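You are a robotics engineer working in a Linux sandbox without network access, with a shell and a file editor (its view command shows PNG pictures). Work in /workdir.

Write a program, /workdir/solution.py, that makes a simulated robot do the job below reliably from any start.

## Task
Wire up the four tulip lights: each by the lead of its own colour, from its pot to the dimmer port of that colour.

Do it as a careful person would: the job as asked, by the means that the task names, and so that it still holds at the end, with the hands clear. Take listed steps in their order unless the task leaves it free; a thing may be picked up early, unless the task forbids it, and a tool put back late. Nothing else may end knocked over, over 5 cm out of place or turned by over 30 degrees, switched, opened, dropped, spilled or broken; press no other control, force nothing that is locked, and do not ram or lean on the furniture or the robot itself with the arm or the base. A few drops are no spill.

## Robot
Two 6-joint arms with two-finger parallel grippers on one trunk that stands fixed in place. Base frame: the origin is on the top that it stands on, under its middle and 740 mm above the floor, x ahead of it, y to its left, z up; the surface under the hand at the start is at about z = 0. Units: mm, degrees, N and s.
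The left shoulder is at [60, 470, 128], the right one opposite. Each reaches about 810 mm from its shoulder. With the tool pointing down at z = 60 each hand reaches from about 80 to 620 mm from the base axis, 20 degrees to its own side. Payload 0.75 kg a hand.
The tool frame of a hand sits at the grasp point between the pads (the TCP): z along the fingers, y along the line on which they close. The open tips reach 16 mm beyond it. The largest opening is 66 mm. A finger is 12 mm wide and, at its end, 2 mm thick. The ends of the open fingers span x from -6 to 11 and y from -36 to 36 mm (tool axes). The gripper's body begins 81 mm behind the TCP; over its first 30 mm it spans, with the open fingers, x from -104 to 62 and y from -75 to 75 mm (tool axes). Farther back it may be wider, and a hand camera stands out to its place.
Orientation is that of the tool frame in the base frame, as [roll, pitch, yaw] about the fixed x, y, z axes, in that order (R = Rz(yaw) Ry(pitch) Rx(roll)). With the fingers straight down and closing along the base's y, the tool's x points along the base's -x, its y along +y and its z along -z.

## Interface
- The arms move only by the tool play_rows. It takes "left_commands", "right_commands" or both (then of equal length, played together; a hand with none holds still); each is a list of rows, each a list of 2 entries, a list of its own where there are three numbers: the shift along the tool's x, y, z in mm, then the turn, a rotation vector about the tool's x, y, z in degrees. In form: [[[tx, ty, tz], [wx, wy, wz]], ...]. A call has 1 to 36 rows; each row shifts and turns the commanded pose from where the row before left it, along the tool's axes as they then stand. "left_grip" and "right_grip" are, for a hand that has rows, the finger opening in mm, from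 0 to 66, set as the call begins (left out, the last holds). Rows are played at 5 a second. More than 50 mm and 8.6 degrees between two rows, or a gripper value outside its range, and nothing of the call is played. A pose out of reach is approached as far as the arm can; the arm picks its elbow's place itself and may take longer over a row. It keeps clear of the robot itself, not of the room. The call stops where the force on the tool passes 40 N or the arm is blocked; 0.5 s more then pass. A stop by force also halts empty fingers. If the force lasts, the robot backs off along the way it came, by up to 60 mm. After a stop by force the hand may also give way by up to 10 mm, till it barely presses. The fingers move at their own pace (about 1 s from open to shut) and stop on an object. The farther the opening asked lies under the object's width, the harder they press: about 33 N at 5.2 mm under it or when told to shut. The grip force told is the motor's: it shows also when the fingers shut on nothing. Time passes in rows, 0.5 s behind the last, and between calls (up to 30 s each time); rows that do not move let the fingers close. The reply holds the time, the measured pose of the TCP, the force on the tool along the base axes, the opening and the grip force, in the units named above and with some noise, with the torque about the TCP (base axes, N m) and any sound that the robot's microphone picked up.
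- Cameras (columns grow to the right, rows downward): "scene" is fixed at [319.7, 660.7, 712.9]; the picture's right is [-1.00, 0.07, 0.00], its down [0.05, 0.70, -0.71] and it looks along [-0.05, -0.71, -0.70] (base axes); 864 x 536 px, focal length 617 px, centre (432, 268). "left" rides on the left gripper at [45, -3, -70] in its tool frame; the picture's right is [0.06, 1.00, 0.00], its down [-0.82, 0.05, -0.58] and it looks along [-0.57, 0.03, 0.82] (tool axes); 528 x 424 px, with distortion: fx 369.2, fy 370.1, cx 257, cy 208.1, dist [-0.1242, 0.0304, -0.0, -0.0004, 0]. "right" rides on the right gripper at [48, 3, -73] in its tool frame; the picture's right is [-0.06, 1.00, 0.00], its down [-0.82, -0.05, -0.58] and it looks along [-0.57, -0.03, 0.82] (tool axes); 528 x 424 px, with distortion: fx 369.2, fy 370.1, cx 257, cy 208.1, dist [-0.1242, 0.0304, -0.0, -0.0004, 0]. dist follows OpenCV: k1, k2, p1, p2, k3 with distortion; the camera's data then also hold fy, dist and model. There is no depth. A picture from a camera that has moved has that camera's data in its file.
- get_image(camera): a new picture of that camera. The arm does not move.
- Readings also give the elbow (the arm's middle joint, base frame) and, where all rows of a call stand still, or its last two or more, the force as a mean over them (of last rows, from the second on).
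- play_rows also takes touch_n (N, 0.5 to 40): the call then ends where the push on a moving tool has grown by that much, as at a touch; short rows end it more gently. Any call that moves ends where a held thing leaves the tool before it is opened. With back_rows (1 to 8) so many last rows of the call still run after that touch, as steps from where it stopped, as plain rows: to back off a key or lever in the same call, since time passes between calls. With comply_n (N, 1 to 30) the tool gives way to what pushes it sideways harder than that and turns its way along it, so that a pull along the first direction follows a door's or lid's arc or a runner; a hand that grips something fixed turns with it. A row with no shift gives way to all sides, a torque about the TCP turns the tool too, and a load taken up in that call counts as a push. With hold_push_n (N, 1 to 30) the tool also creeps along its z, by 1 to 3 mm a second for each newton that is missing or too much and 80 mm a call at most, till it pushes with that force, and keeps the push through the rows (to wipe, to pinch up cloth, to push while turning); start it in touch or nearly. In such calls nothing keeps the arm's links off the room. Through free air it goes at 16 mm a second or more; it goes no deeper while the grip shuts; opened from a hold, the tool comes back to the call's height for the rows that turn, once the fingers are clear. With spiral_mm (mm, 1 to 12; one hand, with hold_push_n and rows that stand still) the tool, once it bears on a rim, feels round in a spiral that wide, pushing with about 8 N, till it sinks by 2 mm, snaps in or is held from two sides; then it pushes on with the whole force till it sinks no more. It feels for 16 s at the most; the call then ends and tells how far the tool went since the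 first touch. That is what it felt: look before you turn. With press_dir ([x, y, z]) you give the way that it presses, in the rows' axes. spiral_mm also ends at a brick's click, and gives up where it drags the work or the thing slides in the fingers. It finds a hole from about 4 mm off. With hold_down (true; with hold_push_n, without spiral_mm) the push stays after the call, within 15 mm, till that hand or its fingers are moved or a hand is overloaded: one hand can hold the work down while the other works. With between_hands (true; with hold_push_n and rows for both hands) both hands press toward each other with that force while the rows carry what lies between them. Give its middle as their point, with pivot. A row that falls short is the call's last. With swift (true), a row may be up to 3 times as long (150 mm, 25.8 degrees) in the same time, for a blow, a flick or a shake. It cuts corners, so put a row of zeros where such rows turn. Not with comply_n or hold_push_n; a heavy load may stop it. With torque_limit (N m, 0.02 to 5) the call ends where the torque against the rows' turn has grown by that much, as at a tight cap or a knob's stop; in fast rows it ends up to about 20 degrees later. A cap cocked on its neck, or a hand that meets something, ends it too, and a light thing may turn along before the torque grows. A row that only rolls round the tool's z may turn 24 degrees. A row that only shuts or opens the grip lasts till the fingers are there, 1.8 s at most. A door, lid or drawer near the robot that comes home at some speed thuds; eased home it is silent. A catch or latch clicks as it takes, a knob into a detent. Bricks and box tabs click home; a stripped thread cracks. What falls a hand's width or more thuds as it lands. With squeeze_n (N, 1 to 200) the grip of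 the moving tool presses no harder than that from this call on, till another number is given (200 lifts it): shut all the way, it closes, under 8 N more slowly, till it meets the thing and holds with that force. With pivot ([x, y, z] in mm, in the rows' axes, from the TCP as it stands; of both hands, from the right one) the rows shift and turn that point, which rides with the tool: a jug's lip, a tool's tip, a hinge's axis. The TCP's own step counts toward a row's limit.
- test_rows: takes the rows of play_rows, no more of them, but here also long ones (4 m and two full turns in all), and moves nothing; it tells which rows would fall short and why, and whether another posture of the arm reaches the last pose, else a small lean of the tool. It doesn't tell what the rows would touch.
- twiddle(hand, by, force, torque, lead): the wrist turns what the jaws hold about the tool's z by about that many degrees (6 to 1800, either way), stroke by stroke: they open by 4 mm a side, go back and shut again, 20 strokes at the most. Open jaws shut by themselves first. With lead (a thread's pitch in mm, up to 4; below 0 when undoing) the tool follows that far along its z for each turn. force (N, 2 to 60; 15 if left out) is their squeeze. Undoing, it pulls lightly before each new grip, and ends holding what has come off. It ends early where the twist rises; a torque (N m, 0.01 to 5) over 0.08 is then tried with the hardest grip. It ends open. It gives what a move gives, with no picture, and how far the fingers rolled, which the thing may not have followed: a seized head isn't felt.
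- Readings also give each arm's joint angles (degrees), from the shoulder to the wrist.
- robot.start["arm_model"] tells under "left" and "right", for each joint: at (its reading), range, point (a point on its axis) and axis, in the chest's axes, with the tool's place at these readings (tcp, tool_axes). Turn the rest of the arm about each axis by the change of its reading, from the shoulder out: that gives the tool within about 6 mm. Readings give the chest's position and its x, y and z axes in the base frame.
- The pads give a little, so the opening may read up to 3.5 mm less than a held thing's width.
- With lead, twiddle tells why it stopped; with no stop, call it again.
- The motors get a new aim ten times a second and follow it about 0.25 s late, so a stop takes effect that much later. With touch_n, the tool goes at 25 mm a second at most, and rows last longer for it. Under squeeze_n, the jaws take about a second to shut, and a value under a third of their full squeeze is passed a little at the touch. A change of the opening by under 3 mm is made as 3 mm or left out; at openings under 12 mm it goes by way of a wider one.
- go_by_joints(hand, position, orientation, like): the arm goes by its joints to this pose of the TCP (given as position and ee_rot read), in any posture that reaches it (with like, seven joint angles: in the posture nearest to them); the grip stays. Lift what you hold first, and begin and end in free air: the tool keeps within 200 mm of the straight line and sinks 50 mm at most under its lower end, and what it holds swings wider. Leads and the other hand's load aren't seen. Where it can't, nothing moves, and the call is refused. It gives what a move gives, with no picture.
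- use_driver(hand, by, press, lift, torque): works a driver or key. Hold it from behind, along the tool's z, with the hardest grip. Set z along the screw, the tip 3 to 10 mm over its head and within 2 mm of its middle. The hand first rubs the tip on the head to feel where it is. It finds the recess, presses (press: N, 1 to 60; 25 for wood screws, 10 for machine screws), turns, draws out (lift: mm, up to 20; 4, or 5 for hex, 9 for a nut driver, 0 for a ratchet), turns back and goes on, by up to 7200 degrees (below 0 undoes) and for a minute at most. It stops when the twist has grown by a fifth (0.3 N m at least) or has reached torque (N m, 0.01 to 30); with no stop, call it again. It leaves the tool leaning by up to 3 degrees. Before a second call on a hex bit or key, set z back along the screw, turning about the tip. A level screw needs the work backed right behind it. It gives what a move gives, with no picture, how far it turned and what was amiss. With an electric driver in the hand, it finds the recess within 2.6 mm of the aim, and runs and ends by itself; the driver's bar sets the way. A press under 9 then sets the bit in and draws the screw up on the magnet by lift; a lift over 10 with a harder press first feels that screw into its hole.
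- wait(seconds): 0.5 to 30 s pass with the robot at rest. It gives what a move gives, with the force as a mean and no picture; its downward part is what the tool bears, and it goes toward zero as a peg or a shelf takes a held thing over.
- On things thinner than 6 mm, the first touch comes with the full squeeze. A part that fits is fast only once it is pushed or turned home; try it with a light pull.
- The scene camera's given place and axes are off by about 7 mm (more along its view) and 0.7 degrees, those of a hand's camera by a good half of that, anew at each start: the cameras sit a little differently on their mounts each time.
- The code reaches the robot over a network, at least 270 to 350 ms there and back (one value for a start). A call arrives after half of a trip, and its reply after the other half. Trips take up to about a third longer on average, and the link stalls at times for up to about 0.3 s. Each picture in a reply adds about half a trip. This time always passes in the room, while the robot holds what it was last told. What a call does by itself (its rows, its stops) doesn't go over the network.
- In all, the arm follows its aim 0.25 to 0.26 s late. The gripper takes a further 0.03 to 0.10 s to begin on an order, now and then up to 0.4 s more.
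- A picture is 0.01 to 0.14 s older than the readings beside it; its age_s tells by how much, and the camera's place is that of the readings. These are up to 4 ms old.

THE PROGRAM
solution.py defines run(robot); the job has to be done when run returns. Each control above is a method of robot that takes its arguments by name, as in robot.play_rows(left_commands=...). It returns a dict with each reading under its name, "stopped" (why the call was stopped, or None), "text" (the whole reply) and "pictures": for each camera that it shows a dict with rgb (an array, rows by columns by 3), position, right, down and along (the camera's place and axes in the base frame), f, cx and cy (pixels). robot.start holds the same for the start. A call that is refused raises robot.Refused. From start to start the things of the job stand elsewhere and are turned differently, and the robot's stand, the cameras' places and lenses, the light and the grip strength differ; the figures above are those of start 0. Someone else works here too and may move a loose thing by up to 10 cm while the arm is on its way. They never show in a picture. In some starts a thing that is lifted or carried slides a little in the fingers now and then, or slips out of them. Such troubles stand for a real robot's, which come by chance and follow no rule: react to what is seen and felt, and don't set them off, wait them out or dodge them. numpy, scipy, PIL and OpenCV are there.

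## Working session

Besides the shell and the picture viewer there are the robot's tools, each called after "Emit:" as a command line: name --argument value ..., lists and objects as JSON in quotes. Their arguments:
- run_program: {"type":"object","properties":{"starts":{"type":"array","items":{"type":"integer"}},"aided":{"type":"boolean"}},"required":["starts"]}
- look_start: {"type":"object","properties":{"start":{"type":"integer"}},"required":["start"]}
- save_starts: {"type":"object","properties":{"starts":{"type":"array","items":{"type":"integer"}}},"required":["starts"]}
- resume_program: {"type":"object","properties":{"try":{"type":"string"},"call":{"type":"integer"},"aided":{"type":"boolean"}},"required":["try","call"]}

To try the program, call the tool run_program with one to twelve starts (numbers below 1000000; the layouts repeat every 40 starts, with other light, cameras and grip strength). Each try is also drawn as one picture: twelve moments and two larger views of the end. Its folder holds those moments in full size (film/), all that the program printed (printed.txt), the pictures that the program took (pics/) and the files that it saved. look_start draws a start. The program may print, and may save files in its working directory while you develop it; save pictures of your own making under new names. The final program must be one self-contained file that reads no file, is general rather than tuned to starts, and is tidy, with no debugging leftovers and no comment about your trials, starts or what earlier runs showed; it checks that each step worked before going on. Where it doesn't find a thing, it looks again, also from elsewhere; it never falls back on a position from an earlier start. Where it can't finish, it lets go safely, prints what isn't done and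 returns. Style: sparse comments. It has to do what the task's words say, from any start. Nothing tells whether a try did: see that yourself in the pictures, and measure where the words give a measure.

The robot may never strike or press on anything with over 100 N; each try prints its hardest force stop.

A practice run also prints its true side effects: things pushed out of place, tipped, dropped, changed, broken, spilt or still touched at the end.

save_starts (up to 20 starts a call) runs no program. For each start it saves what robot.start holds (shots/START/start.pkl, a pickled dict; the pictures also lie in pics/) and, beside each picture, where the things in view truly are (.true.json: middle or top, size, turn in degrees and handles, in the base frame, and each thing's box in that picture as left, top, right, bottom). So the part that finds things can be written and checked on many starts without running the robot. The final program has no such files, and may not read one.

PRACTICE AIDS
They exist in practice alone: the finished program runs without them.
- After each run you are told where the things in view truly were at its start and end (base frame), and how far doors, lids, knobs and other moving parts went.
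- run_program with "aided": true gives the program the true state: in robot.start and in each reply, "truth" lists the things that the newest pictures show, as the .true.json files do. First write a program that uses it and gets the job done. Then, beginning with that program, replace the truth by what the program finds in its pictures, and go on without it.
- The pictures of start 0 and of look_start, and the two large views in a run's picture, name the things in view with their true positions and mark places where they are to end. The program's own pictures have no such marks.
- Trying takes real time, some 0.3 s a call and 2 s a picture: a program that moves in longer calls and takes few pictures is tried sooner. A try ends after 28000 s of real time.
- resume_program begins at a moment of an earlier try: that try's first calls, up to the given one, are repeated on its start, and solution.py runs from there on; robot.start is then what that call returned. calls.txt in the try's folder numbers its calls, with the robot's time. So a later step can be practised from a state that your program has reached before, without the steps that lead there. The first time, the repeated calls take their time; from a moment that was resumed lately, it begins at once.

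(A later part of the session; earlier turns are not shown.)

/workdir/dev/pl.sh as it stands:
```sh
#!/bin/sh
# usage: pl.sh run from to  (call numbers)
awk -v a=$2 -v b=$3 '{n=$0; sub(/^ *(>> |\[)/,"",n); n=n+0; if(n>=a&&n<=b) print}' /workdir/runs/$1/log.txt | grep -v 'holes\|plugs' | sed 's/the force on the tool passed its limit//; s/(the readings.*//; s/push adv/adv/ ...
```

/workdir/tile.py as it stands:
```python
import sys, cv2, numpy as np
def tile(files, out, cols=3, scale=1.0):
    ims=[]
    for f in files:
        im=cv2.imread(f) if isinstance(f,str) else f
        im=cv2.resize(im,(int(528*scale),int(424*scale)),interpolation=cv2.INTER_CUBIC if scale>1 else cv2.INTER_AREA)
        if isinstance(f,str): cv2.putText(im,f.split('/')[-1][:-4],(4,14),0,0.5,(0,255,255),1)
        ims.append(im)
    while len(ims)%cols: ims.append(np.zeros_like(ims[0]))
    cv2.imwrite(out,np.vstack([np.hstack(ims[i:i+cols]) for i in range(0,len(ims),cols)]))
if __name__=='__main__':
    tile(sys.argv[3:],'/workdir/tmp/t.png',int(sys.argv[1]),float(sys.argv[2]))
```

Emit:
run_program --starts '[27,15,29,19,33,2]' --aided true

```text
start 27: the program ran to its end; ended at 788 s after 463 calls; force stops 1, the hardest at 40 N; side effects: none; picture: runs/024_start27/film.png
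truly, at the start (base frame, mm): red lead middle [142.0, 129.0, 3.0]; red plug middle [246.0, 177.0, 7.0], turned -83.0 degrees; red plug middle [254.0, 106.0, 7.0], turned -83.0 degrees; white lead middle [117.0, -95.0, 3.0]; white plug middle [222.0, -51.0, 7.0], turned -86.0 degrees; white plug middle [228.0, -122.0, 7.0], turned -86.0 degrees; yellow lead middle [208.0, -188.0, 4.0]; yellow plug middle [325.0, -199.0, 7.0], turned -116.0 degrees; yellow plug middle [294.0, -263.0, 7.0], turned -116.0 degrees; blue lead middle [78.0, -252.0, 3.0]; blue plug middle [188.0, -218.0, 7.0], turned -91.0 degrees; blue plug middle [186.0, -290.0, 7.0], turned -91.0 degrees
truly, at the end (base frame, mm): red lead middle [257.0, -6.0, 34.0]; red plug middle [336.0, 130.0, 45.0], turned -89.0 degrees; red plug middle [335.0, -99.0, 44.0], turned -91.0 degrees; white lead middle [239.0, -72.0, 19.0]; white plug middle [336.0, 35.0, 45.0], turned -90.0 degrees; white plug middle [336.0, -183.0, 45.0], turned -90.0 degrees; yellow lead middle [255.0, -193.0, 27.0]; yellow plug middle [336.0, -57.0, 45.0], turned -91.0 degrees; yellow plug middle [336.0, -275.0, 45.0], turned -90.0 degrees; blue lead middle [243.0, -254.0, 17.0]; blue plug middle [335.0, -141.0, 44.0], turned -91.0 degrees; blue plug middle [336.0, -370.0, 45.0], turned -90.0 degrees
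home 8 grip 33.9 | c1 L F22 | c6 R F10 | c0 L F14 | c7 R F3 | c4 under47 R F18 | c2 R F26 | c5 under9 R !263:another cord is caught in the fingers lay | c3 L lean-20 F18 | c5 under6 R !317:another cord is caught in the fingers lay | c5 under5 R nomouth !350:the hand is held off its way lay search | c5 under170 R F22 | inspect x2:-16.0 | r2 x2:-15.1 F38bottomed | inspect

start 15: the program ran to its end; ended at 662 s after 373 calls; force stops 0; side effects: none; picture: runs/024_start15/film.png
truly, at the start (base frame, mm): red lead middle [287.0, 280.0, 3.0]; red plug middle [398.0, 305.0, 7.0], turned -95.0 degrees; red plug middle [392.0, 234.0, 7.0], turned -95.0 degrees; white lead middle [225.0, 88.0, 3.0]; white plug middle [338.0, 106.0, 7.0], turned -99.0 degrees; white plug middle [327.0, 35.0, 7.0], turned -99.0 degrees; yellow lead middle [283.0, -70.0, 4.0]; yellow plug middle [396.0, -46.0, 7.0], turned -97.0 degrees; yellow plug middle [387.0, -118.0, 7.0], turned -95.0 degrees; blue lead middle [295.0, -157.0, 3.0]; blue plug middle [404.0, -191.0, 7.0], turned -125.0 degrees; blue plug middle [363.0, -249.0, 7.0], turned -125.0 degrees
truly, at the end (base frame, mm): red lead middle [339.0, 165.0, 21.0]; red plug middle [436.0, 280.0, 45.0], turned -90.0 degrees; red plug middle [436.0, 51.0, 45.0], turned -90.0 degrees; white lead middle [339.0, 76.0, 19.0]; white plug middle [436.0, 185.0, 45.0], turned -89.0 degrees; yellow lead middle [339.0, -16.0, 19.0]; yellow plug middle [436.0, 93.0, 45.0], turned -90.0 degrees; yellow plug middle [436.0, -125.0, 45.0], turned -90.0 degrees; blue lead middle [340.0, -104.0, 20.0]; blue plug middle [435.0, 9.0, 44.0], turned -90.0 degrees; blue plug middle [436.0, -220.0, 45.0], turned -90.0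 degrees
home 8 grip 33.6 | c1 L F22 | c2 L F14 | c5 L lean-10 F22 | c6 R F18 | c0 L F10 | c3 L F26 | c4 R F22 x4:-14.8 | c7 R F18 | inspect

start 29: the program ran to its end; ended at 568 s after 341 calls; force stops 0; side effects: none; picture: runs/024_start29/film.png
truly, at the start (base frame, mm): red lead middle [132.0, 109.0, 3.0]; red plug middle [245.0, 126.0, 7.0], turned -100.0 degrees; red plug middle [233.0, 55.0, 7.0], turned -100.0 degrees; white lead middle [211.0, -2.0, 2.0]; white plug middle [318.0, 45.0, 7.0], turned -87.0 degrees; white plug middle [322.0, -26.0, 7.0], turned -87.0 degrees; yellow lead middle [148.0, -126.0, 3.0]; yellow plug middle [253.0, -80.0, 7.0], turned -85.0 degrees; yellow plug middle [259.0, -151.0, 7.0], turned -85.0 degrees; blue lead middle [160.0, -296.0, 3.0]; blue plug middle [264.0, -248.0, 7.0], turned -83.0 degrees; blue plug middle [273.0, -319.0, 7.0], turned -83.0 degrees
truly, at the end (base frame, mm): red lead middle [240.0, 115.0, 20.0]; red plug middle [336.0, 230.0, 45.0], turned -90.0 degrees; red plug middle [336.0, 1.0, 45.0], turned -90.0 degrees; white lead middle [238.0, 25.0, 20.0]; white plug middle [336.0, 135.0, 45.0], turned -89.0 degrees; white plug middle [336.0, -83.0, 45.0], turned -90.0 degrees; yellow lead middle [239.0, -68.0, 19.0]; yellow plug middle [336.0, 43.0, 45.0], turned -90.0 degrees; yellow plug middle [336.0, -175.0, 45.0], turned -90.0 degrees; blue lead middle [240.0, -156.0, 21.0]; blue plug middle [336.0, -41.0, 45.0], turned -90.0 degrees; blue plug middle [336.0, -270.0, 45.0], turned -90.0 degrees
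home 8 grip 33.9 | c0 L F10 | c1 L nomouth F18 | c6 R F14 | c2 R F22 | c5 R F18 | c3 under11 L F22 | c7 R F18 | c4 R F14 | inspect

start 19: the program ran to its end; ended at 545 s after 324 calls; force stops 0; side effects: none; picture: runs/024_start19/film.png
truly, at the start (base frame, mm): red lead middle [309.0, 370.0, 3.0]; red plug middle [421.0, 345.0, 7.0], turned -121.0 degrees; red plug middle [384.0, 283.0, 7.0], turned -121.0 degrees; white lead middle [247.0, 136.0, 3.0]; white plug middle [361.0, 147.0, 7.0], turned -103.0 degrees; white plug middle [345.0, 77.0, 7.0], turned -103.0 degrees; yellow lead middle [244.0, -23.0, 3.0]; yellow plug middle [344.0, 32.0, 7.0], turned -79.0 degrees; yellow plug middle [357.0, -38.0, 7.0], turned -79.0 degrees; blue lead middle [269.0, -200.0, 3.0]; blue plug middle [383.0, -211.0, 7.0], turned -114.0 degrees; blue plug middle [354.0, -277.0, 7.0], turned -114.0 degrees
truly, at the end (base frame, mm): red lead middle [340.0, 164.0, 20.0]; red plug middle [436.0, 280.0, 45.0], turned -90.0 degrees; red plug middle [436.0, 51.0, 45.0], turned -90.0 degrees; white lead middle [339.0, 76.0, 20.0]; white plug middle [436.0, 185.0, 45.0], turned -89.0 degrees; white plug middle [436.0, -33.0, 45.0], turned -90.0 degrees; yellow lead middle [338.0, -18.0, 19.0]; yellow plug middle [436.0, 93.0, 45.0], turned -90.0 degrees; yellow plug middle [435.0, -125.0, 45.0], turned -91.0 degrees; blue lead middle [340.0, -103.0, 21.0]; blue plug middle [436.0, 9.0, 45.0], turned -90.0 degrees; blue plug middle [436.0, -220.0, 45.0], turned -90.0 degrees
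home 8 grip 33.9 | c1 L F18 | c6 R F26 | c5 L lean-10 F14 | c2 L F10 | c3 L24 F18 | c0 L35 F10 | c4 R F14 | c7 R F10 | inspect

start 33: the program ran to its end; ended at 573 s after 338 calls; force stops 2, the hardest at 40 N; side effects: none; picture: runs/024_start33/film.png
truly, at the start (base frame, mm): red lead middle [225.0, 265.0, 3.0]; red plug middle [334.0, 233.0, 7.0], turned -125.0 degrees; red plug middle [294.0, 174.0, 7.0], turned -125.0 degrees; white lead middle [288.0, 96.0, 4.0]; white plug middle [401.0, 129.0, 7.0], turned -89.0 degrees; white plug middle [395.0, 58.0, 7.0], turned -92.0 degrees; yellow lead middle [313.0, -16.0, 3.0]; yellow plug middle [426.0, -34.0, 7.0], turned -117.0 degrees; yellow plug middle [393.0, -97.0, 7.0], turned -117.0 degrees; blue lead middle [291.0, -308.0, 3.0]; blue plug middle [390.0, -251.0, 7.0], turned -78.0 degrees; blue plug middle [405.0, -321.0, 7.0], turned -78.0 degrees
truly, at the end (base frame, mm): red lead middle [340.0, 116.0, 21.0]; red plug middle [436.0, 230.0, 45.0], turned -90.0 degrees; red plug middle [436.0, 1.0, 45.0], turned -90.0 degrees; white lead middle [338.0, 26.0, 20.0]; white plug middle [436.0, 135.0, 45.0], turned -90.0 degrees; white plug middle [435.0, -82.0, 45.0], turned -92.0 degrees; yellow lead middle [339.0, -67.0, 19.0]; yellow plug middle [436.0, 43.0, 45.0], turned -90.0 degrees; yellow plug middle [436.0, -175.0, 45.0], turned -91.0 degrees; blue lead middle [340.0, -156.0, 20.0]; blue plug middle [436.0, -41.0, 45.0], turned -90.0 degrees; blue plug middle [435.0, -270.0, 44.0], turned -90.0 degrees
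home 8 grip 31.9 | c1 L F14 | c6 R F14 | c5 L lean-30 F26 | c2 R lean10 F10 | c0 L24 F10 | c3 L F26 | c7 R24 F6 | c4 R F18 | inspect x7:-14.9

start 2: the program ran to its end; ended at 717 s after 406 calls; force stops 1, the hardest at 40 N; side effects: none; picture: runs/024_start2/film.png
truly, at the start (base frame, mm): red lead middle [151.0, 162.0, 3.0]; red plug middle [257.0, 204.0, 7.0], turned -86.0 degrees; red plug middle [262.0, 133.0, 7.0], turned -86.0 degrees; white lead middle [244.0, 36.0, 3.0]; white plug middle [357.0, 54.0, 7.0], turned -99.0 degrees; white plug middle [346.0, -17.0, 7.0], turned -99.0 degrees; yellow lead middle [159.0, -82.0, 3.0]; yellow plug middle [260.0, -27.0, 7.0], turned -79.0 degrees; yellow plug middle [273.0, -97.0, 7.0], turned -80.0 degrees; blue lead middle [178.0, -277.0, 3.0]; blue plug middle [261.0, -197.0, 7.0], turned -64.0 degrees; blue plug middle [292.0, -262.0, 7.0], turned -64.0 degrees
truly, at the end (base frame, mm): red lead middle [289.0, 125.0, 20.0]; red plug middle [386.0, 230.0, 45.0], turned -90.0 degrees; red plug middle [385.0, 1.0, 44.0], turned -91.0 degrees; white lead middle [289.0, 27.0, 20.0]; white plug middle [386.0, 135.0, 45.0], turned -90.0 degrees; white plug middle [386.0, -83.0, 45.0], turned -90.0 degrees; yellow lead middle [289.0, -66.0, 19.0]; yellow plug middle [386.0, 43.0, 45.0], turned -90.0 degrees; yellow plug middle [386.0, -175.0, 45.0], turned -91.0 degrees; blue lead middle [290.0, -155.0, 21.0]; blue plug middle [386.0, -41.0, 45.0], turned -90.0 degrees; blue plug middle [385.0, -270.0, 45.0], turned -91.0 degrees
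home 8 grip 32.8 | shift3 L25 lay | c1 L F22 | c6 R F10 | c2 under3 R lean10 F38 | c0 L F14 | c3 L F22 | c5 under14 R !265:a white plug has shifted in the fingers lay | c7 R F26 | c5 R F10 | c4 R F10 | inspect x3:-14.7
```

```bash
cd /workdir && for r in 024_start27 024_start15 024_start33 024_start2 024_start19; do echo $r; grep -n 'seated\|snap\|pushed\|===' runs/$r/log.txt | cut -c1-150 | sed 's/  */ /g' | tail -n 60 | grep -v '=== connect' | tail -n 32; done | cut -c1-130 | head -120
```

```text
024_start27
167:[212 v50] seated 4 blue [-13.8 -20.6 45. ] h-0.3 r0.4 s0.82 T[10. -2.2 -0.8] h-1 r1
193: >> 244 heard: snap
196:[246 v58] pushed True
198:[250 v60] seated 2 yellow [-14. 63.4 45. ] h-0.2 r0.9 s0.82 T[10.2 -2.2 -0.9] h0 r1
232: >> 298 heard: snap
235:[300 v68] pushed True
237:[304 v70] seated 3 red [-13.7 21.7 45.2] h-3.3 r-0.3 s0.84 T[-4.6 2.5 -2.5] h-3 r-1
294: >> 400 heard: snap
298:[403 v88] pushed True
300:[407 v90] seated 5 white [-14.4 -62.6 45.3] h-0.2 r0.6 s0.83 T[10.8 -1.6 -1.7] h0 r1
301:[407 v90] === inspect
302:[410 v91] seated 0 red [-13.5 249.9 45.1] h1.4 r-0.3 s0.90 T[-3.8 2.4 -2.4] h1 r0
303:[410 v91] seated 1 white [-13.5 155.1 45.1] h0.3 r0.6 s0.93 T[-3.8 2.2 -2.4] h0 r0
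304:[413 v92] seated 2 yellow [-16. 62. 45.] h2.2 r0.2 s0.93 T[10.4 -1.2 -1.4] h2 r1
305:[413 v92] seated 3 red [-14.7 20.9 45.1] h-0.3 r-0.2 s0.92 T[10.1 -1.1 -2.4] h-1 r2
306:[415 v93] seated 4 blue [-14. -20.8 45. ] h0.2 r0.5 s0.91 T[ 9.4 -1.4 -2.3] h-1 r2
307:[415 v93] seated 5 white [-13.4 -62.8 45.1] h-0.1 r0.4 s0.91 T[ 9.8 -1.4 -1.4] h0 r1
308:[417 v94] seated 6 yellow [ -13.3 -154.9 45. ] h0.5 r0.5 s0.93 T[ 9.7 -1.3 -1.3] h0 r1
309:[417 v94] seated 7 blue [ -13. -250.1 45.1] h-0.5 r-0.2 s0.94 T[ 9.3 -1.1 -1.4] h0 r0
310:[417 v94] === reseat 2 None None
311:[419 v95] seated 2 yellow [-15.1 62.3 45. ] h2.2 r0.8 s0.95 T[ 9.5 -1.5 -1.3] h2 r1
335:[448 v105] pushed True
337:[452 v107] seated 2 yellow [-13.7 63.5 45. ] h-0.4 r0.6 s0.82 T[10. -1.8 -1.4] h-1 r1
338:[452 v107] === inspect
339:[455 v108] seated 0 red [-13.4 250.1 45. ] h1.3 r-0.2 s0.94 T[-3.9 2.2 -2.3] h1 r0
340:[455 v108] seated 1 white [-13.5 155.2 45.1] h0.3 r0.6 s0.93 T[-3.9 2.1 -2.4] h0 r0
341:[458 v109] seated 2 yellow [-13.5 63.3 45. ] h-0.0 r-0.1 s0.93 T[ 9.9 -1.5 -1.3] h-1 r1
342:[458 v109] seated 3 red [-14.3 21.2 45.1] h-0.2 r-0.1 s0.92 T[ 9.6 -1.5 -2.5] h-1 r2
343:[460 v110] seated 4 blue [-14. -21. 45.] h0.3 r0.0 s0.81 T[ 9.4 -1.2 -2.4] h-1 r2
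344:[460 v110] seated 5 white [-13.6 -62.9 45.2] h-0.2 r0.2 s0.90 T[ 9.9 -1.3 -1.6] h0 r1
345:[462 v111] seated 6 yellow [ -13.3 -155. 45. ] h0.7 r0.2 s0.92 T[ 9.7 -1.2 -1.4] h0 r1
346:[462 v111] seated 7 blue [ -12.9 -250.1 45.1] h-0.4 r-0.0 s0.94 T[ 9.3 -1.2 -1.4] h0 r0
024_start15
55:[72 v19] pushed True
57:[76 v21] seated 1 white [-13.9 154.6 45.2] h0.7 r-0.2 s0.92 T[-2.1 0.1 2.6] h1 r0
82: >> 112 heard: snap
86:[115 v28] pushed True
88:[119 v30] seated 2 yellow [-13.2 63.1 45. ] h0.3 r-0.8 s0.84 T[-3. -1.1 3.2] h0 r0
118: >> 159 heard: snap
122:[162 v39] pushed True
124:[166 v41] seated 5 white [-13.8 -63. 45.2] h0.3 r-0.4 s0.87 T[-2. -0.9 2.8] h0 r0
146: >> 198 heard: snap
150:[201 v47] pushed True
152:[205 v49] seated 6 yellow [ -13.1 -154.7 45.1] h-0.1 r-0.1 s0.91 T[0.5 0.3 3.2] h0 r0
171: >> 231 heard: snap
175:[234 v53] pushed True
177:[238 v55] seated 0 red [-13.2 249.8 44.9] h0.4 r-0.2 s0.92 T[-2.6 -0.7 3.1] h0 r0
203: >> 272 heard: snap
206:[274 v64] pushed True
208:[278 v66] seated 3 red [-13.3 21.2 45. ] h-0.1 r-0.9 s0.84 T[-2.5 -1.1 2.9] h0 r0
232: >> 315 heard: snap
235:[317 v73] pushed True
237:[321 v75] seated 4 blue [-14.8 -20.6 45.1] h-0.6 r0.9 s0.80 T[0.9 0.3 2.5] h-1 r2
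258: >> 355 heard: snap
262:[358 v82] pushed True
264:[362 v84] seated 7 blue [ -13.3 -250.1 45.3] h-0.2 r-0.1 s0.91 T[0.5 0.8 3.6] h0 r0
265:[362 v84] === inspect
266:[365 v85] seated 0 red [-13.6 249.9 44.9] h0.9 r-0.7 s0.94 T[-2.2 -0.8 3. ] h0 r0
267:[365 v85] seated 1 white [-13.7 154.8 45.1] h0.5 r0.0 s0.93 T[-2. -0.7 2.9] h1 r1
268:[367 v86] seated 2 yellow [-13.5 63.1 44.9] h0.8 r-0.8 s0.91 T[-2.3 -1.1 3. ] h0 r0
269:[367 v86] seated 3 red [-13.3 21.2 44.9] h-0.3 r-1.1 s0.91 T[-2.5 -1.2 3.1] h0 r0
270:[370 v87] seated 4 blue [-14.5 -20.7 45. ] h1.0 r-0.7 s0.89 T[0.8 0.4 2.9] h0 r2
271:[370 v87] seated 5 white [-13.2 -62.6 45. ] h-0.1 r-0.1 s0.91 T[0.5 0.3 3.8] h0 r0
272:[372 v88] seated 6 yellow [ -12.8 -154.6 45. ] h0.3 r-0.2 s0.91 T[0.1 0.2 3.9] h0 r0
273:[372 v88] seated 7 blue [ -12.9 -249.8 45.2] h-0.3 r-1.0 s0.92 T[0.2 0.5 3.6] h0 r0
024_start33
51:[62 v17] pushed True
53:[66 v19] seated 1 white [-13.5 154.9 45.3] h0.7 r0.4 s0.91 T[-7.2 -1.4 -0.2] h0 r1
75: >> 95 heard: snap
78:[97 v24] pushed True
80:[101 v26] seated 6 yellow [ -13. -154.9 45. ] h-0.0 r0.0 s0.91 T[ 7.6 -4.3 0.3] h0 r-1
112: >> 137 heard: snap
115:[139 v37] pushed True
117:[143 v39] seated 5 white [-13.8 -62.1 44.8] h-2.8 r-0.7 s0.88 T[-8.7 -1.4 -0.4] h-2 r-1
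141: >> 174 heard: snap
145:[177 v44] pushed True
147:[181 v46] seated 2 yellow [-13.8 63.3 45.1] h0.1 r0.3 s0.81 T[ 8. -5. -0.8] h0 r0
168: >> 210 heard: snap
172:[213 v50] pushed True
174:[217 v52] seated 0 red [-13.3 250. 45. ] h0.2 r-0.2 s0.94 T[-8.2 -0.8 -1.9] h0 r0
201: >> 249 heard: snap
205:[251 v60] pushed True
207:[255 v62] seated 3 red [-13.6 21. 45.1] h0.4 r-1.3 s0.83 T[-8.1 -0.7 -2. ] h0 r-1
227: >> 283 heard: snap
230:[285 v66] pushed True
232:[289 v68] seated 7 blue [ -14. -249.9 45.3] h0.1 r-0.2 s0.93 T[ 7.4 -4.3 -0.9] h0 r-1
254: >> 321 heard: snap
257:[323 v74] pushed True
259:[327 v76] seated 4 blue [-13.6 -20.7 45.5] h0.2 r-0.0 s0.80 T[ 7.9 -4.7 -1.1] h0 r0
260:[327 v76] === inspect
261:[330 v77] seated 0 red [-13.4 249.9 44.9] h0.7 r-0.6 s0.94 T[-8.2 -0.6 -1.9] h0 r0
262:[330 v77] seated 1 white [-13.7 154.8 45.1] h0.5 r0.2 s0.93 T[-7.9 -0.5 -2. ] h0 r1
263:[332 v78] seated 2 yellow [-13.9 63.1 45.1] h0.7 r-0.6 s0.91 T[-7.7 -0.8 -2. ] h0 r0
264:[332 v78] seated 3 red [-13.5 21.1 45.1] h0.4 r-1.5 s0.92 T[-8.1 -0.8 -2. ] h0 r-1
265:[335 v79] seated 4 blue [-13.5 -20.5 45. ] h0.7 r-1.2 s0.85 T[ 7.8 -4.9 -0.6] h0 r0
266:[335 v79] seated 5 white [-14.1 -62. 45. ] h-1.6 r0.1 s0.91 T[ 7.5 -4.5 -0.6] h-2 r1
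267:[337 v80] seated 6 yellow [ -13.5 -154.4 45. ] h-0.1 r0.4 s0.91 T[ 7.9 -5. -0.6] h-1 r0
268:[337 v80] seated 7 blue [ -14.9 -249.6 45.2] h-0.5 r0.3 s0.94 T[ 8.3 -4.8 -1.8] h0 r2
024_start2
60:[78 v20] pushed True
62:[82 v22] seated 1 white [-13.3 154.9 45.4] h0.3 r-0.0 s0.90 T[ 1.2 -4.3 2. ] h0 r0
81: >> 110 heard: snap
85:[113 v26] pushed True
87:[117 v28] seated 6 yellow [ -13.4 -154.6 45.3] h-0.4 r-0.1 s0.91 T[ 2.9 0.8 -1.8] h0 r0
126: >> 164 heard: snap
130:[166 v42] pushed True
132:[170 v44] seated 2 yellow [-13.3 63.3 45.3] h0.2 r-0.5 s0.88 T[ 3. 0.2 -2.4] h0 r0
155: >> 201 heard: snap
159:[204 v49] pushed True
161:[208 v51] seated 0 red [-12.8 249.9 45. ] h0.3 r-0.3 s0.89 T[ 0.6 -4.2 2.3] h0 r0
185: >> 242 heard: snap
188:[244 v58] pushed True
190:[248 v60] seated 3 red [-12.9 21. 45.1] h0.7 r-0.8 s0.80 T[ 1.1 -4.4 2.2] h0 r0
227: >> 304 heard: snap
230:[306 v70] pushed True
232:[310 v72] seated 7 blue [ -12.9 -249.7 45.6] h-0.4 r-1.9 s0.91 T[ 1.1 0.2 -1.3] h-1 r-3
255: >> 345 heard: snap
258:[347 v78] pushed True
260:[351 v80] seated 5 white [-14. -62.5 45.5] h-0.0 r0.0 s0.87 T[ 3. -0.4 -2.3] h0 r0
```

```bash
cd /workdir && sh dev/pl.sh 024_start15 300 322 170; echo; sh dev/pl.sh 024_start33 275 290 170; echo;  sh dev/pl.sh 024_start27 200 213 170; echo; sh dev/pl.sh 024_start2 232 249 170
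```

```text
[301 v69] approach 0.92
[302 v70] held [ 0.6 -0. -5. ] 30.4 gap 12.5 | [-25.3 -21.2 44.5] h-0.3 r-0.3 s0.93 T[0.4 0.9 3.2] h0 r0
[303 v70] adv 0.0 F 0.0 lift 0.0 at [-21.3 -20.8 40.1] [-11. -20. -1.] 
[304 v70] adv 1.0 F 0.0 lift 0.0 at [-20.5 -20.3 39.9] [-11. -20. -1.] 
[305 v70] adv 1.8 F 3.0 lift 0.0 at [-18.9 -20.4 40.1] [-2. -1. 4.] 
[306 v70] adv 3.3 F 3.0 lift 0.0 at [-17.9 -20.3 40.3] [-3. -3. 3.] 
[307 v70] adv 4.4 F 3.0 lift 0.0 at [-17.4 -20.3 40.3] [ -8. -14. 1.] 
[308 v70] adv 4.9 F 6.0 lift 0.0 at [-16.9 -20.3 40.1] [-13. -22. -0.] 
[309 v70] adv 5.4 F 10.0 lift 0.0 at [-16.1 -20.4 40.1] [-3. 4. 4.] 
[310 v71] held [ 0.6 -0. -5. ] 28.1 gap 12.5 | [-19.1 -20.7 44.4] h-0.6 r1.9 s0.91 T[0.2 0.3 3.2] h-1 r3
[311 v71] adv 6.2 F 14.0 lift 1.0 at [-15.6 -20.5 40.1] [-17. -15. -2.] 
[312 v72] held [ 0.6 -0. -5. ] 28.1 gap 12.5 | [-18.4 -20.8 44.3] h-0.4 r2.0 s0.90 T[0.5 0.5 3.3] h0 r3
[313 v72] adv 6.7 F 18.0 lift 2.0 at [-14.9 -20.3 40.2] [-15. -9. 1.] 
[314 v73] held [ 0.6 -0. -5. ] 28.0 gap 12.5 | [-17.8 -21. 44.6] h-0.3 r1.8 s0.90 T[-0.1 0.7 3.1] h0 r2
 >> 315 heard: snap
[315 v73] adv 7.4 F 22.0 lift 2.8 at [-11.9 -20.5 40.3] [-17. -19. -3.] 
[316 v73] adv 10.4 F 18 lift 2.8 at [-11.5 -20.5 40.4] [-16. -12. 0.] 
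[317 v73] pushed True
[318 v74] held [ 0.7 -0. -5. ] 28.1 gap 12.5 | [-14.4 -20.7 44.8] h-0.6 r1.4 s0.85 T[0.5 0.4 2.9] h-1 r2
[321 v75] seated 4 [-14.8 -20.6 45.1] h-0.6 r0.9 s0.80 T[0.9 0.3 2.5] h-1 r2
[321 v75] === connect 7 [ -86.1 -279.9 6.9] h-34.7 r-0.7 s0.93 0.0

[275 v66] adv 0.0 F 0.0 lift 0.0 at [ -22.7 -250.3 42.3] [-10. -6. -0.] 
[276 v66] adv 1.6 F 0.0 lift 0.0 at [ -20.5 -249.3 42.3] [-10. -6. -1.] 
[277 v66] adv 3.8 F 0.0 lift 0.0 at [ -18.7 -250.1 41.5] [-11. -7. 1.] 
[278 v66] adv 5.6 F 0.0 lift 0.0 at [ -17.5 -249.9 41.6] [-12. -8. 1.] 
[279 v66] adv 6.8 F 0.0 lift 0.0 at [ -16.7 -249.9 41.8] [-14. -8. 2.] 
[280 v66] adv 7.6 F 3.0 lift 0.0 at [ -15.6 -250.2 41.9] [-12. -8. 3.] 
[281 v66] adv 8.7 F 3.0 lift 0.0 at [ -15.2 -250.2 42. ] [-11. -6. 5.] 
[282 v66] adv 9.1 F 6.0 lift 0.0 at [ -13.6 -250. 41.7] [-9. -6. 4.] 
 >> 283 heard: snap
[283 v66] adv 10.7 F 6.0 lift 0.0 at [ -12. -250. 41.5] [-6. -3. 3.] 
[284 v66] adv 12.3 F 6.0 lift 0.0 at [ -11.6 -250.1 41.5] [-13. -7. 3.] 
[285 v66] pushed True
[286 v67] held [ 0.9 -0.2 -4.6] 23.6 gap 12.5 | [ -14.4 -250. 45.9] h0.1 r-0.6 s0.83 T[ 7.7 -4.2 -1.5] h0 r-1
[289 v68] seated 7 [ -14. -249.9 45.3] h0.1 r-0.2 s0.93 T[ 7.4 -4.3 -0.9] h0 r-1
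[289 v68] === connect 4 [ -58.4 -230.6 6.9] h11.9 r-1.3 s0.90 1.9915767666703075

[200 v45] adv 7.4 F 10.0 lift 0.0 at [-14.1 -20.5 41.5] [-10. -9. 3.] 
[201 v46] held [ 1.5 -0.1 -4.9] 29.1 gap 12.7 | [-17.8 -20.6 44.9] h-0.9 r0.6 s0.84 T[ 9. -1.2 -0.7] h-1 r1
[202 v46] adv 8.0 F 14.0 lift 0.3 at [-12.4 -20.8 41.6] [-13. -12. 1.] 
[203 v47] held [ 1.5 -0.1 -4.9] 29.1 gap 12.7 | [-16.2 -20.9 45. ] h-0.5 r0.6 s0.81 T[ 9.5 -1.9 -0.8] h-1 r1
[204 v47] adv 9.6 F 14.0 lift 0.6 at [-11.9 -20.9 41.6] [-17. -15. 1.] 
[205 v48] held [ 1.5 -0.1 -4.9] 29.1 gap 12.7 | [-15.8 -20.9 45. ] h-0.4 r0.6 s0.81 T[ 9. -1.9 -0.9] h-1 r1
 >> 206 heard: snap
[206 v48] adv 10.1 F 18.0 lift 0.9 at [ -9.5 -21. 41.5] [-14. -13. -0.] 
[207 v48] adv 12.5 F 18.0 lift 0.9 at [ -9.6 -21.1 41.5] [-15. -10. 4.] 
[208 v48] pushed True
[209 v49] held [ 1.5 -0.1 -5. ] 29.2 gap 12.7 | [-13.5 -20.7 44.8] h-0.4 r0.6 s0.80 T[ 9.7 -2.1 -0.7] h-1 r1
[212 v50] seated 4 [-13.8 -20.6 45. ] h-0.3 r0.4 s0.82 T[10. -2.2 -0.8] h-1 r1
[212 v50] === connect 2 [-22.9 -78.5 6.9] h-18.7 r0.9 s0.88 0.0

[232 v55] adv 2.5 F 0.0 lift 0.0 at [-20.8 20.5 41.2] [-8. 14. 1.] 
[233 v55] adv 3.5 F 3.0 lift 0.0 at [-20.1 20.4 41.2] [-9. 18. 1.] 
[234 v55] adv 4.2 F 6.0 lift 0.0 at [-19.2 20.5 41.4] [-6. 10. 3.] 
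[235 v55] adv 5.0 F 10.0 lift 0.0 at [-17.8 20.8 41.2] [-12. 17. -1.] 
[236 v55] adv 6.4 F 10.0 lift 0.0 at [-17.5 20.5 41.1] [-4. -4. 8.] 
[237 v56] held [-1.2 0.3 -4. ] 30.3 gap 12.3 | [-18.5 20.7 45. ] h0.9 r-0.4 s0.84 T[ 0.7 -4.1 2.4] h1 r0
[238 v56] adv 6.8 F 14.0 lift -0.2 at [-16.7 20.4 41. ] [-15. 11. 3.] 
[239 v57] held [-1.2 0.3 -3.9] 30.2 gap 12.3 | [-17.9 21.2 45.1] h0.8 r-0.3 s0.82 T[ 1.1 -4.6 2.3] h1 r0
[240 v57] adv 7.6 F 18.0 lift -0.4 at [-15.9 20.7 41.1] [-13. 5. 5.] 
[241 v58] held [-1.2 0.3 -4. ] 30.2 gap 12.3 | [-17.1 20.9 44.9] h0.7 r-0.3 s0.80 T[ 0.3 -4.4 2.4] h1 r0
 >> 242 heard: snap
[242 v58] adv 8.4 F 22.0 lift -0.5 at [-11.8 20.7 41. ] [-9. -3. 7.] 
[243 v58] adv 12.5 F 18 lift -0.5 at [-11.8 20.8 41. ] [-13. 6. 5.] 
[244 v58] pushed True
[245 v59] held [-1.2 0.2 -3.9] 30.2 gap 12.3 | [-13.1 21.1 45.1] h0.5 r-0.4 s0.77 T[ 1.4 -4.5 2.2] h0 r0
[248 v60] seated 3 [-12.9 21. 45.1] h0.7 r-0.8 s0.80 T[ 1.1 -4.4 2.2] h0 r0
[248 v60] === connect 5 [-53. 3.4 6.9] h-13.3 r-0.7 s0.82 14.377354558956057
```

```bash
cd /workdir && sh dev/pl.sh 024_start27 250 385 190 | grep -v ' adv '; ls runs/024_start27 | sed -n 60,90p | tr '\n' ' '
```

```text
[250 v60] seated 2 [-14. 63.4 45. ] h-0.2 r0.9 s0.82 T[10.2 -2.2 -0.9] h0 r1
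[250 v60] === connect 5 [-120.7 -1.9 6.9] h5.2 r-0.9 s0.91 8.586181164195054
[252 v61] examined [-117. -0.5 6.9] h-37.7 r-0.6 s0.92 T[10.4 -1.3 -0.7] h-38 r0
[252 v61] pick right Held(colour='white', middle=array([ 0.85, 0. , -4.53]), tilt=30)
[256 v61] approach 0.11
[262 v62] held [ 2.3 -0.1 -3.6] 30.4 gap 13.5 | [-115.5 -0.2 6.3] h-36.0 r0.2 s0.82 T[ 9.9 -2.5 -0. ] h-36 r0
[263 v62] connect STOPPED another cord is caught in the fingers
[263 v62] recover
[263 v62] lay [-110. 0. 7.] h-38.3 r0.0 s0.00 
[267 v62] === connect 3 [-93.9 226. 6.9] h7.4 r-0.8 s0.92 0.0
[270 v63] examined [-93.6 224.1 6.9] h13.3 r-0.1 s0.94 T[-3.6 2.2 -1.5] h13 r0
[270 v63] pick left Held(colour='red', middle=array([ 0.85, 0. , -4.53]), tilt=30)
[273 v63] approach 0.83
[277 v64] held [-0.1 0. -4.4] 30.1 gap 12.7 | [-93.1 223.7 6.7] h13.3 r0.2 s0.89 T[-4.1 2.6 -1.3] h13 r0
[278 v64] lean (np.float64(4.0), np.int64(-20))
[281 v65] mouth 3 [-0.29 0.09]
[281 v65] held [-0.2 -0. -4.3] 29.8 gap 12.7 | [-44.2 19.6 45.1] h0.1 r-0.0 s0.94 T[-4.1 2.7 -2.4] h0 r0
[284 v65] approach 0.32
[285 v66] held [-0.1 -0. -4.5] 29.8 gap 12.7 | [-26.9 20.7 45.4] h0.1 r0.1 s0.94 T[-4.4 2.5 -2.7] h0 r0
[295 v67] held [-0.2 -0. -4.4] 29.6 gap 12.7 | [-18.9 20.8 45.2] h0.6 r-0.3 s0.89 T[-3.4 2.5 -2.5] h1 r-1
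[297 v68] held [-0.2 -0. -4.4] 29.6 gap 12.7 | [-18. 20.7 45.2] h0.8 r-0.3 s0.89 T[-4.4 2.6 -2.5] h1 r-1
 >> 298 heard: snap
[300 v68] pushed True
[301 v69] held [-0.1 -0.1 -4.5] 29.5 gap 12.7 | [-13.3 20.9 45.2] h0.1 r0.1 s0.82 T[-4. 2.4 -2.5] h0 r0
[304 v70] seated 3 [-13.7 21.7 45.2] h-3.3 r-0.3 s0.84 T[-4.6 2.5 -2.5] h-3 r-1
[304 v70] === connect 5 [-110. 0. 7.] h-38.3 r0.0 s0.00 5.932835510107209
[307 v71] examined [-112.1 -1.2 7. ] h-35.2 r-0.0 s0.91 T[ 9.4 -1.5 -1. ] h-35 r0
[307 v71] pick right Held(colour='white', middle=array([ 0.85, 0. , -4.53]), tilt=30)
[310 v71] approach 0.92
[316 v72] held [ 1.3 -0.3 -4.5] 30.2 gap 13.5 | [-110.6 -0.6 6.5] h-35.0 r-0.1 s0.83 T[ 9.9 -2.2 -0.5] h-35 r0
[317 v72] connect STOPPED another cord is caught in the fingers
[317 v72] recover
[317 v72] lay [-110. 0. 7.] h-35.1 r0.0 s0.00 
[321 v72] === connect 5 [-110. 0. 7.] h-35.1 r0.0 s0.00 5.321858144299424
[323 v73] examined [-110.6 -1. 7. ] h-32.0 r-0.0 s0.91 T[ 9.9 -1.8 -1.2] h-32 r0
[323 v73] pick right Held(colour='white', middle=array([ 0.85, 0. , -4.53]), tilt=30)
[326 v73] approach 0.52
[331 v74] held [ 1.7 -0.3 -4.8] 30.1 gap 13.8 | [-111. -0.7 6.9] h-31.7 r-0.0 s0.86 T[10.2 -2.1 -1. ] h-32 r0
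[335 v75] mouth 5 None
[335 v75] held [ 1.7 -0.1 -4.8] 29.8 gap 13.8 | [-43.9 -50.9 50.9] h0.5 r1.0 s0.94 T[10.1 -1.9 -1. ] h0 r1
[341 v75] approach 3.82
[342 v76] held [ 2.1 0.3 -4.2] 29.6 gap 13.8 | [-30.3 -59. 44.7] h1.2 r0.5 s0.93 T[10.6 -0.8 -0.8] h1 r0
[344 v77] mouth 5 [-0.06 -0.43]
[344 v77] held [ 2. 0.1 -4.1] 29.5 gap 13.5 | [-46.9 -55.1 47.7] h2.1 r0.5 s0.89 T[10.2 -1.5 -0.8] h2 r0
[350 v77] connect STOPPED the hand is held off its way
[350 v77] recover
[351 v77] lay [-70. -60. 7.] h1.2 r0.0 s0.00 
 >> 355 stopped in row 7 (right hand): at 40 N 
[355 v77] search
[361 v79] === connect 5 [-100. -51.6 7. ] h-162.3 r-0.2 s0.65 170.28040845124607
[369 v82] examined [-66.4 -53.6 6.9] h-35.5 r-1.8 s0.94 T[ 8.7 -0.6 -0.3] h-36 r-4
[369 v82] pick right Held(colour='white', middle=array([ 0.85, 0. , -4.53]), tilt=30)
[373 v82] approach 1.08
[377 v83] held [ 3.1 -0.2 -7.8] 33.2 gap 12.7 | [-68.1 -52.3 7.6] h-35.3 r-3.1 s0.71 T[10.4 -1.9 -1. ] h-35 r-3
[381 v84] mouth 5 [ 0.14 -0.07]
[381 v84] held [ 3. -0.1 -7.5] 33.1 gap 12.7 | [-42.9 -62.4 44.2] h0.2 r0.0 s0.87 T[10.3 -0.8 -1.5] h0 r0
v051_look_at_examine.jpg v052_feel_take.jpg v053_line_up.jpg v054_feel_line_up.jpg v055_feel_push.jpg v056_feel_push.jpg v057_feel_push.jpg v058_feel_push.jpg v059_feel_finish.jpg v060_finish.jpg v061_look_at_examine.jpg v062_feel_take.jpg v063_look_at_examine.jpg v064_feel_take.jpg v065_line_up.jpg v066_feel_line_up.jpg v067_feel_push.jpg v068_feel_push.jpg v069_feel_finish.jpg v070_finish.jpg v071_look_at_examine.jpg v072_feel_take.jpg v073_look_at_examine.jpg v074_feel_take.jpg v075_line_up.jpg v076_feel_line_up.jpg v077_line_up.jpg v078_look_at_search.jpg v079_look_at_search.jpg v080_look_at_examine.jpg v081_look_at_examine.jpg 
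```

```bash
cd /workdir/runs/024_start27 && python3 ../../tile.py 3 1 v061* v062* v073* v074* v075* v077* v078* v079* v082* 2>&1 | tail -1; ls /workdir/tmp/t.png tmp 2>/dev/null
```

```text
/workdir/tmp/t.png
```

View /workdir/tmp/t.png

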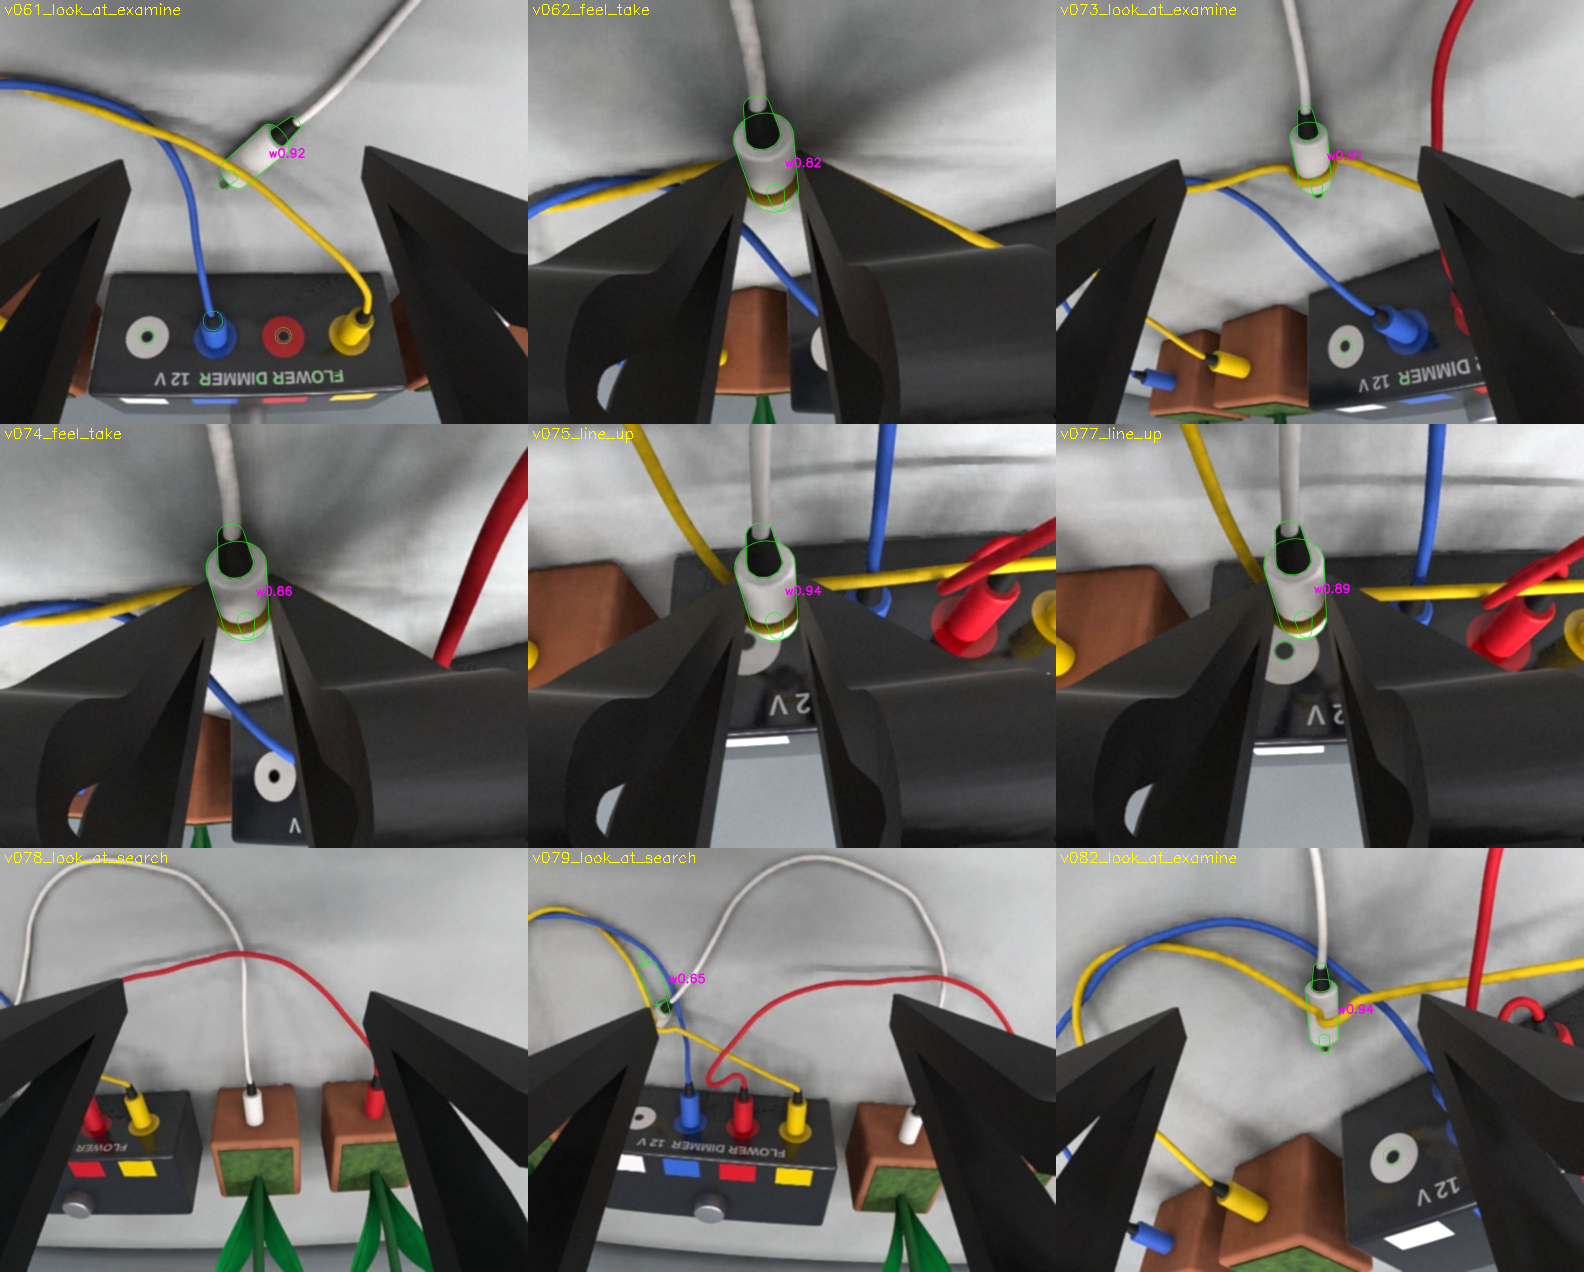

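```bash
cd /workdir/runs/024_start27 && python3 ../../tile.py 3 1 v063* v064* v065* v066* v070* v092* 2>&1 | tail -1; grep -n 'examined\|pick\|===' log.txt | head -24 | cut -c1-130
```

```text
26:[31 v11] === connect 1 white [-126.1   69.2    6.9] h5.3 r-0.8 s0.88  0.0
29:[34 v12] examined white [-126.9   69.3    6.9] h4.6 r-0.2 s0.90 T[-3.9  2.  -1.1] h4 r0
30:[34 v12] pick left Held(colour='white', middle=array([ 0.85,  0.  , -4.53]), tilt=30)
57:[72 v21] === connect 6 yellow [ -55.2 -143.2    6.9] h-26.2 r-0.1 s0.92  0.0
60:[75 v22] examined yellow [ -55.2 -143.5    6.8] h-26.0 r0.1 s0.93 T[ 8.7 -1.2 -0.8] h-26 r0
61:[75 v22] pick right Held(colour='yellow', middle=array([ 0.85,  0.  , -4.53]), tilt=30)
83:[105 v27] === connect 0 red [-102.9  297.3    6.9] h7.1 r-1.1 s0.96  0.0
86:[108 v28] examined red [-103.3  297.2    6.8] h6.8 r-0.0 s0.94 T[-3.9  2.1 -1.2] h7 r0
87:[108 v28] pick left Held(colour='red', middle=array([ 0.85,  0.  , -4.53]), tilt=30)
112:[141 v35] === connect 7 blue [-163.  -170.     6.9] h-0.6 r-0.2 s0.95  0.0
115:[144 v36] examined blue [-163.5 -169.3    6.8] h-1.0 r-0.4 s0.93 T[ 9.1 -2.8 -0.7] h-1 r0
116:[144 v36] pick right Held(colour='blue', middle=array([ 0.85,  0.  , -4.53]), tilt=30)
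138:[174 v41] === connect 4 blue [-161.9  -98.3    6.9] h-0.8 r-0.4 s0.90  46.64359524386991
141:[176 v42] examined blue [-154.5  -98.2    6.6] h48.8 r-2.1 s0.85 T[ 9.8 -2.7 -0.5] h51 r0
142:[176 v42] pick right Held(colour='blue', middle=array([ 0.85,  0.  , -4.53]), tilt=30)
168:[212 v50] === connect 2 yellow [-22.9 -78.5   6.9] h-18.7 r0.9 s0.88  0.0
171:[214 v51] examined yellow [-23.3 -80.7   6.9] h-3.0 r0.5 s0.93 T[ 8.5 -2.1 -0.8] h-3 r0
172:[214 v51] pick right Held(colour='yellow', middle=array([ 0.85,  0.  , -4.53]), tilt=30)
199:[250 v60] === connect 5 white [-120.7   -1.9    6.9] h5.2 r-0.9 s0.91  8.586181164195054
202:[252 v61] examined white [-117.    -0.5    6.9] h-37.7 r-0.6 s0.92 T[10.4 -1.3 -0.7] h-38 r0
203:[252 v61] pick right Held(colour='white', middle=array([ 0.85,  0.  , -4.53]), tilt=30)
209:[267 v62] === connect 3 red [-93.9 226.    6.9] h7.4 r-0.8 s0.92  0.0
211:[270 v63] examined red [-93.6 224.1   6.9] h13.3 r-0.1 s0.94 T[-3.6  2.2 -1.5] h13 r0
212:[270 v63] pick left Held(colour='red', middle=array([ 0.85,  0.  , -4.53]), tilt=30)
```

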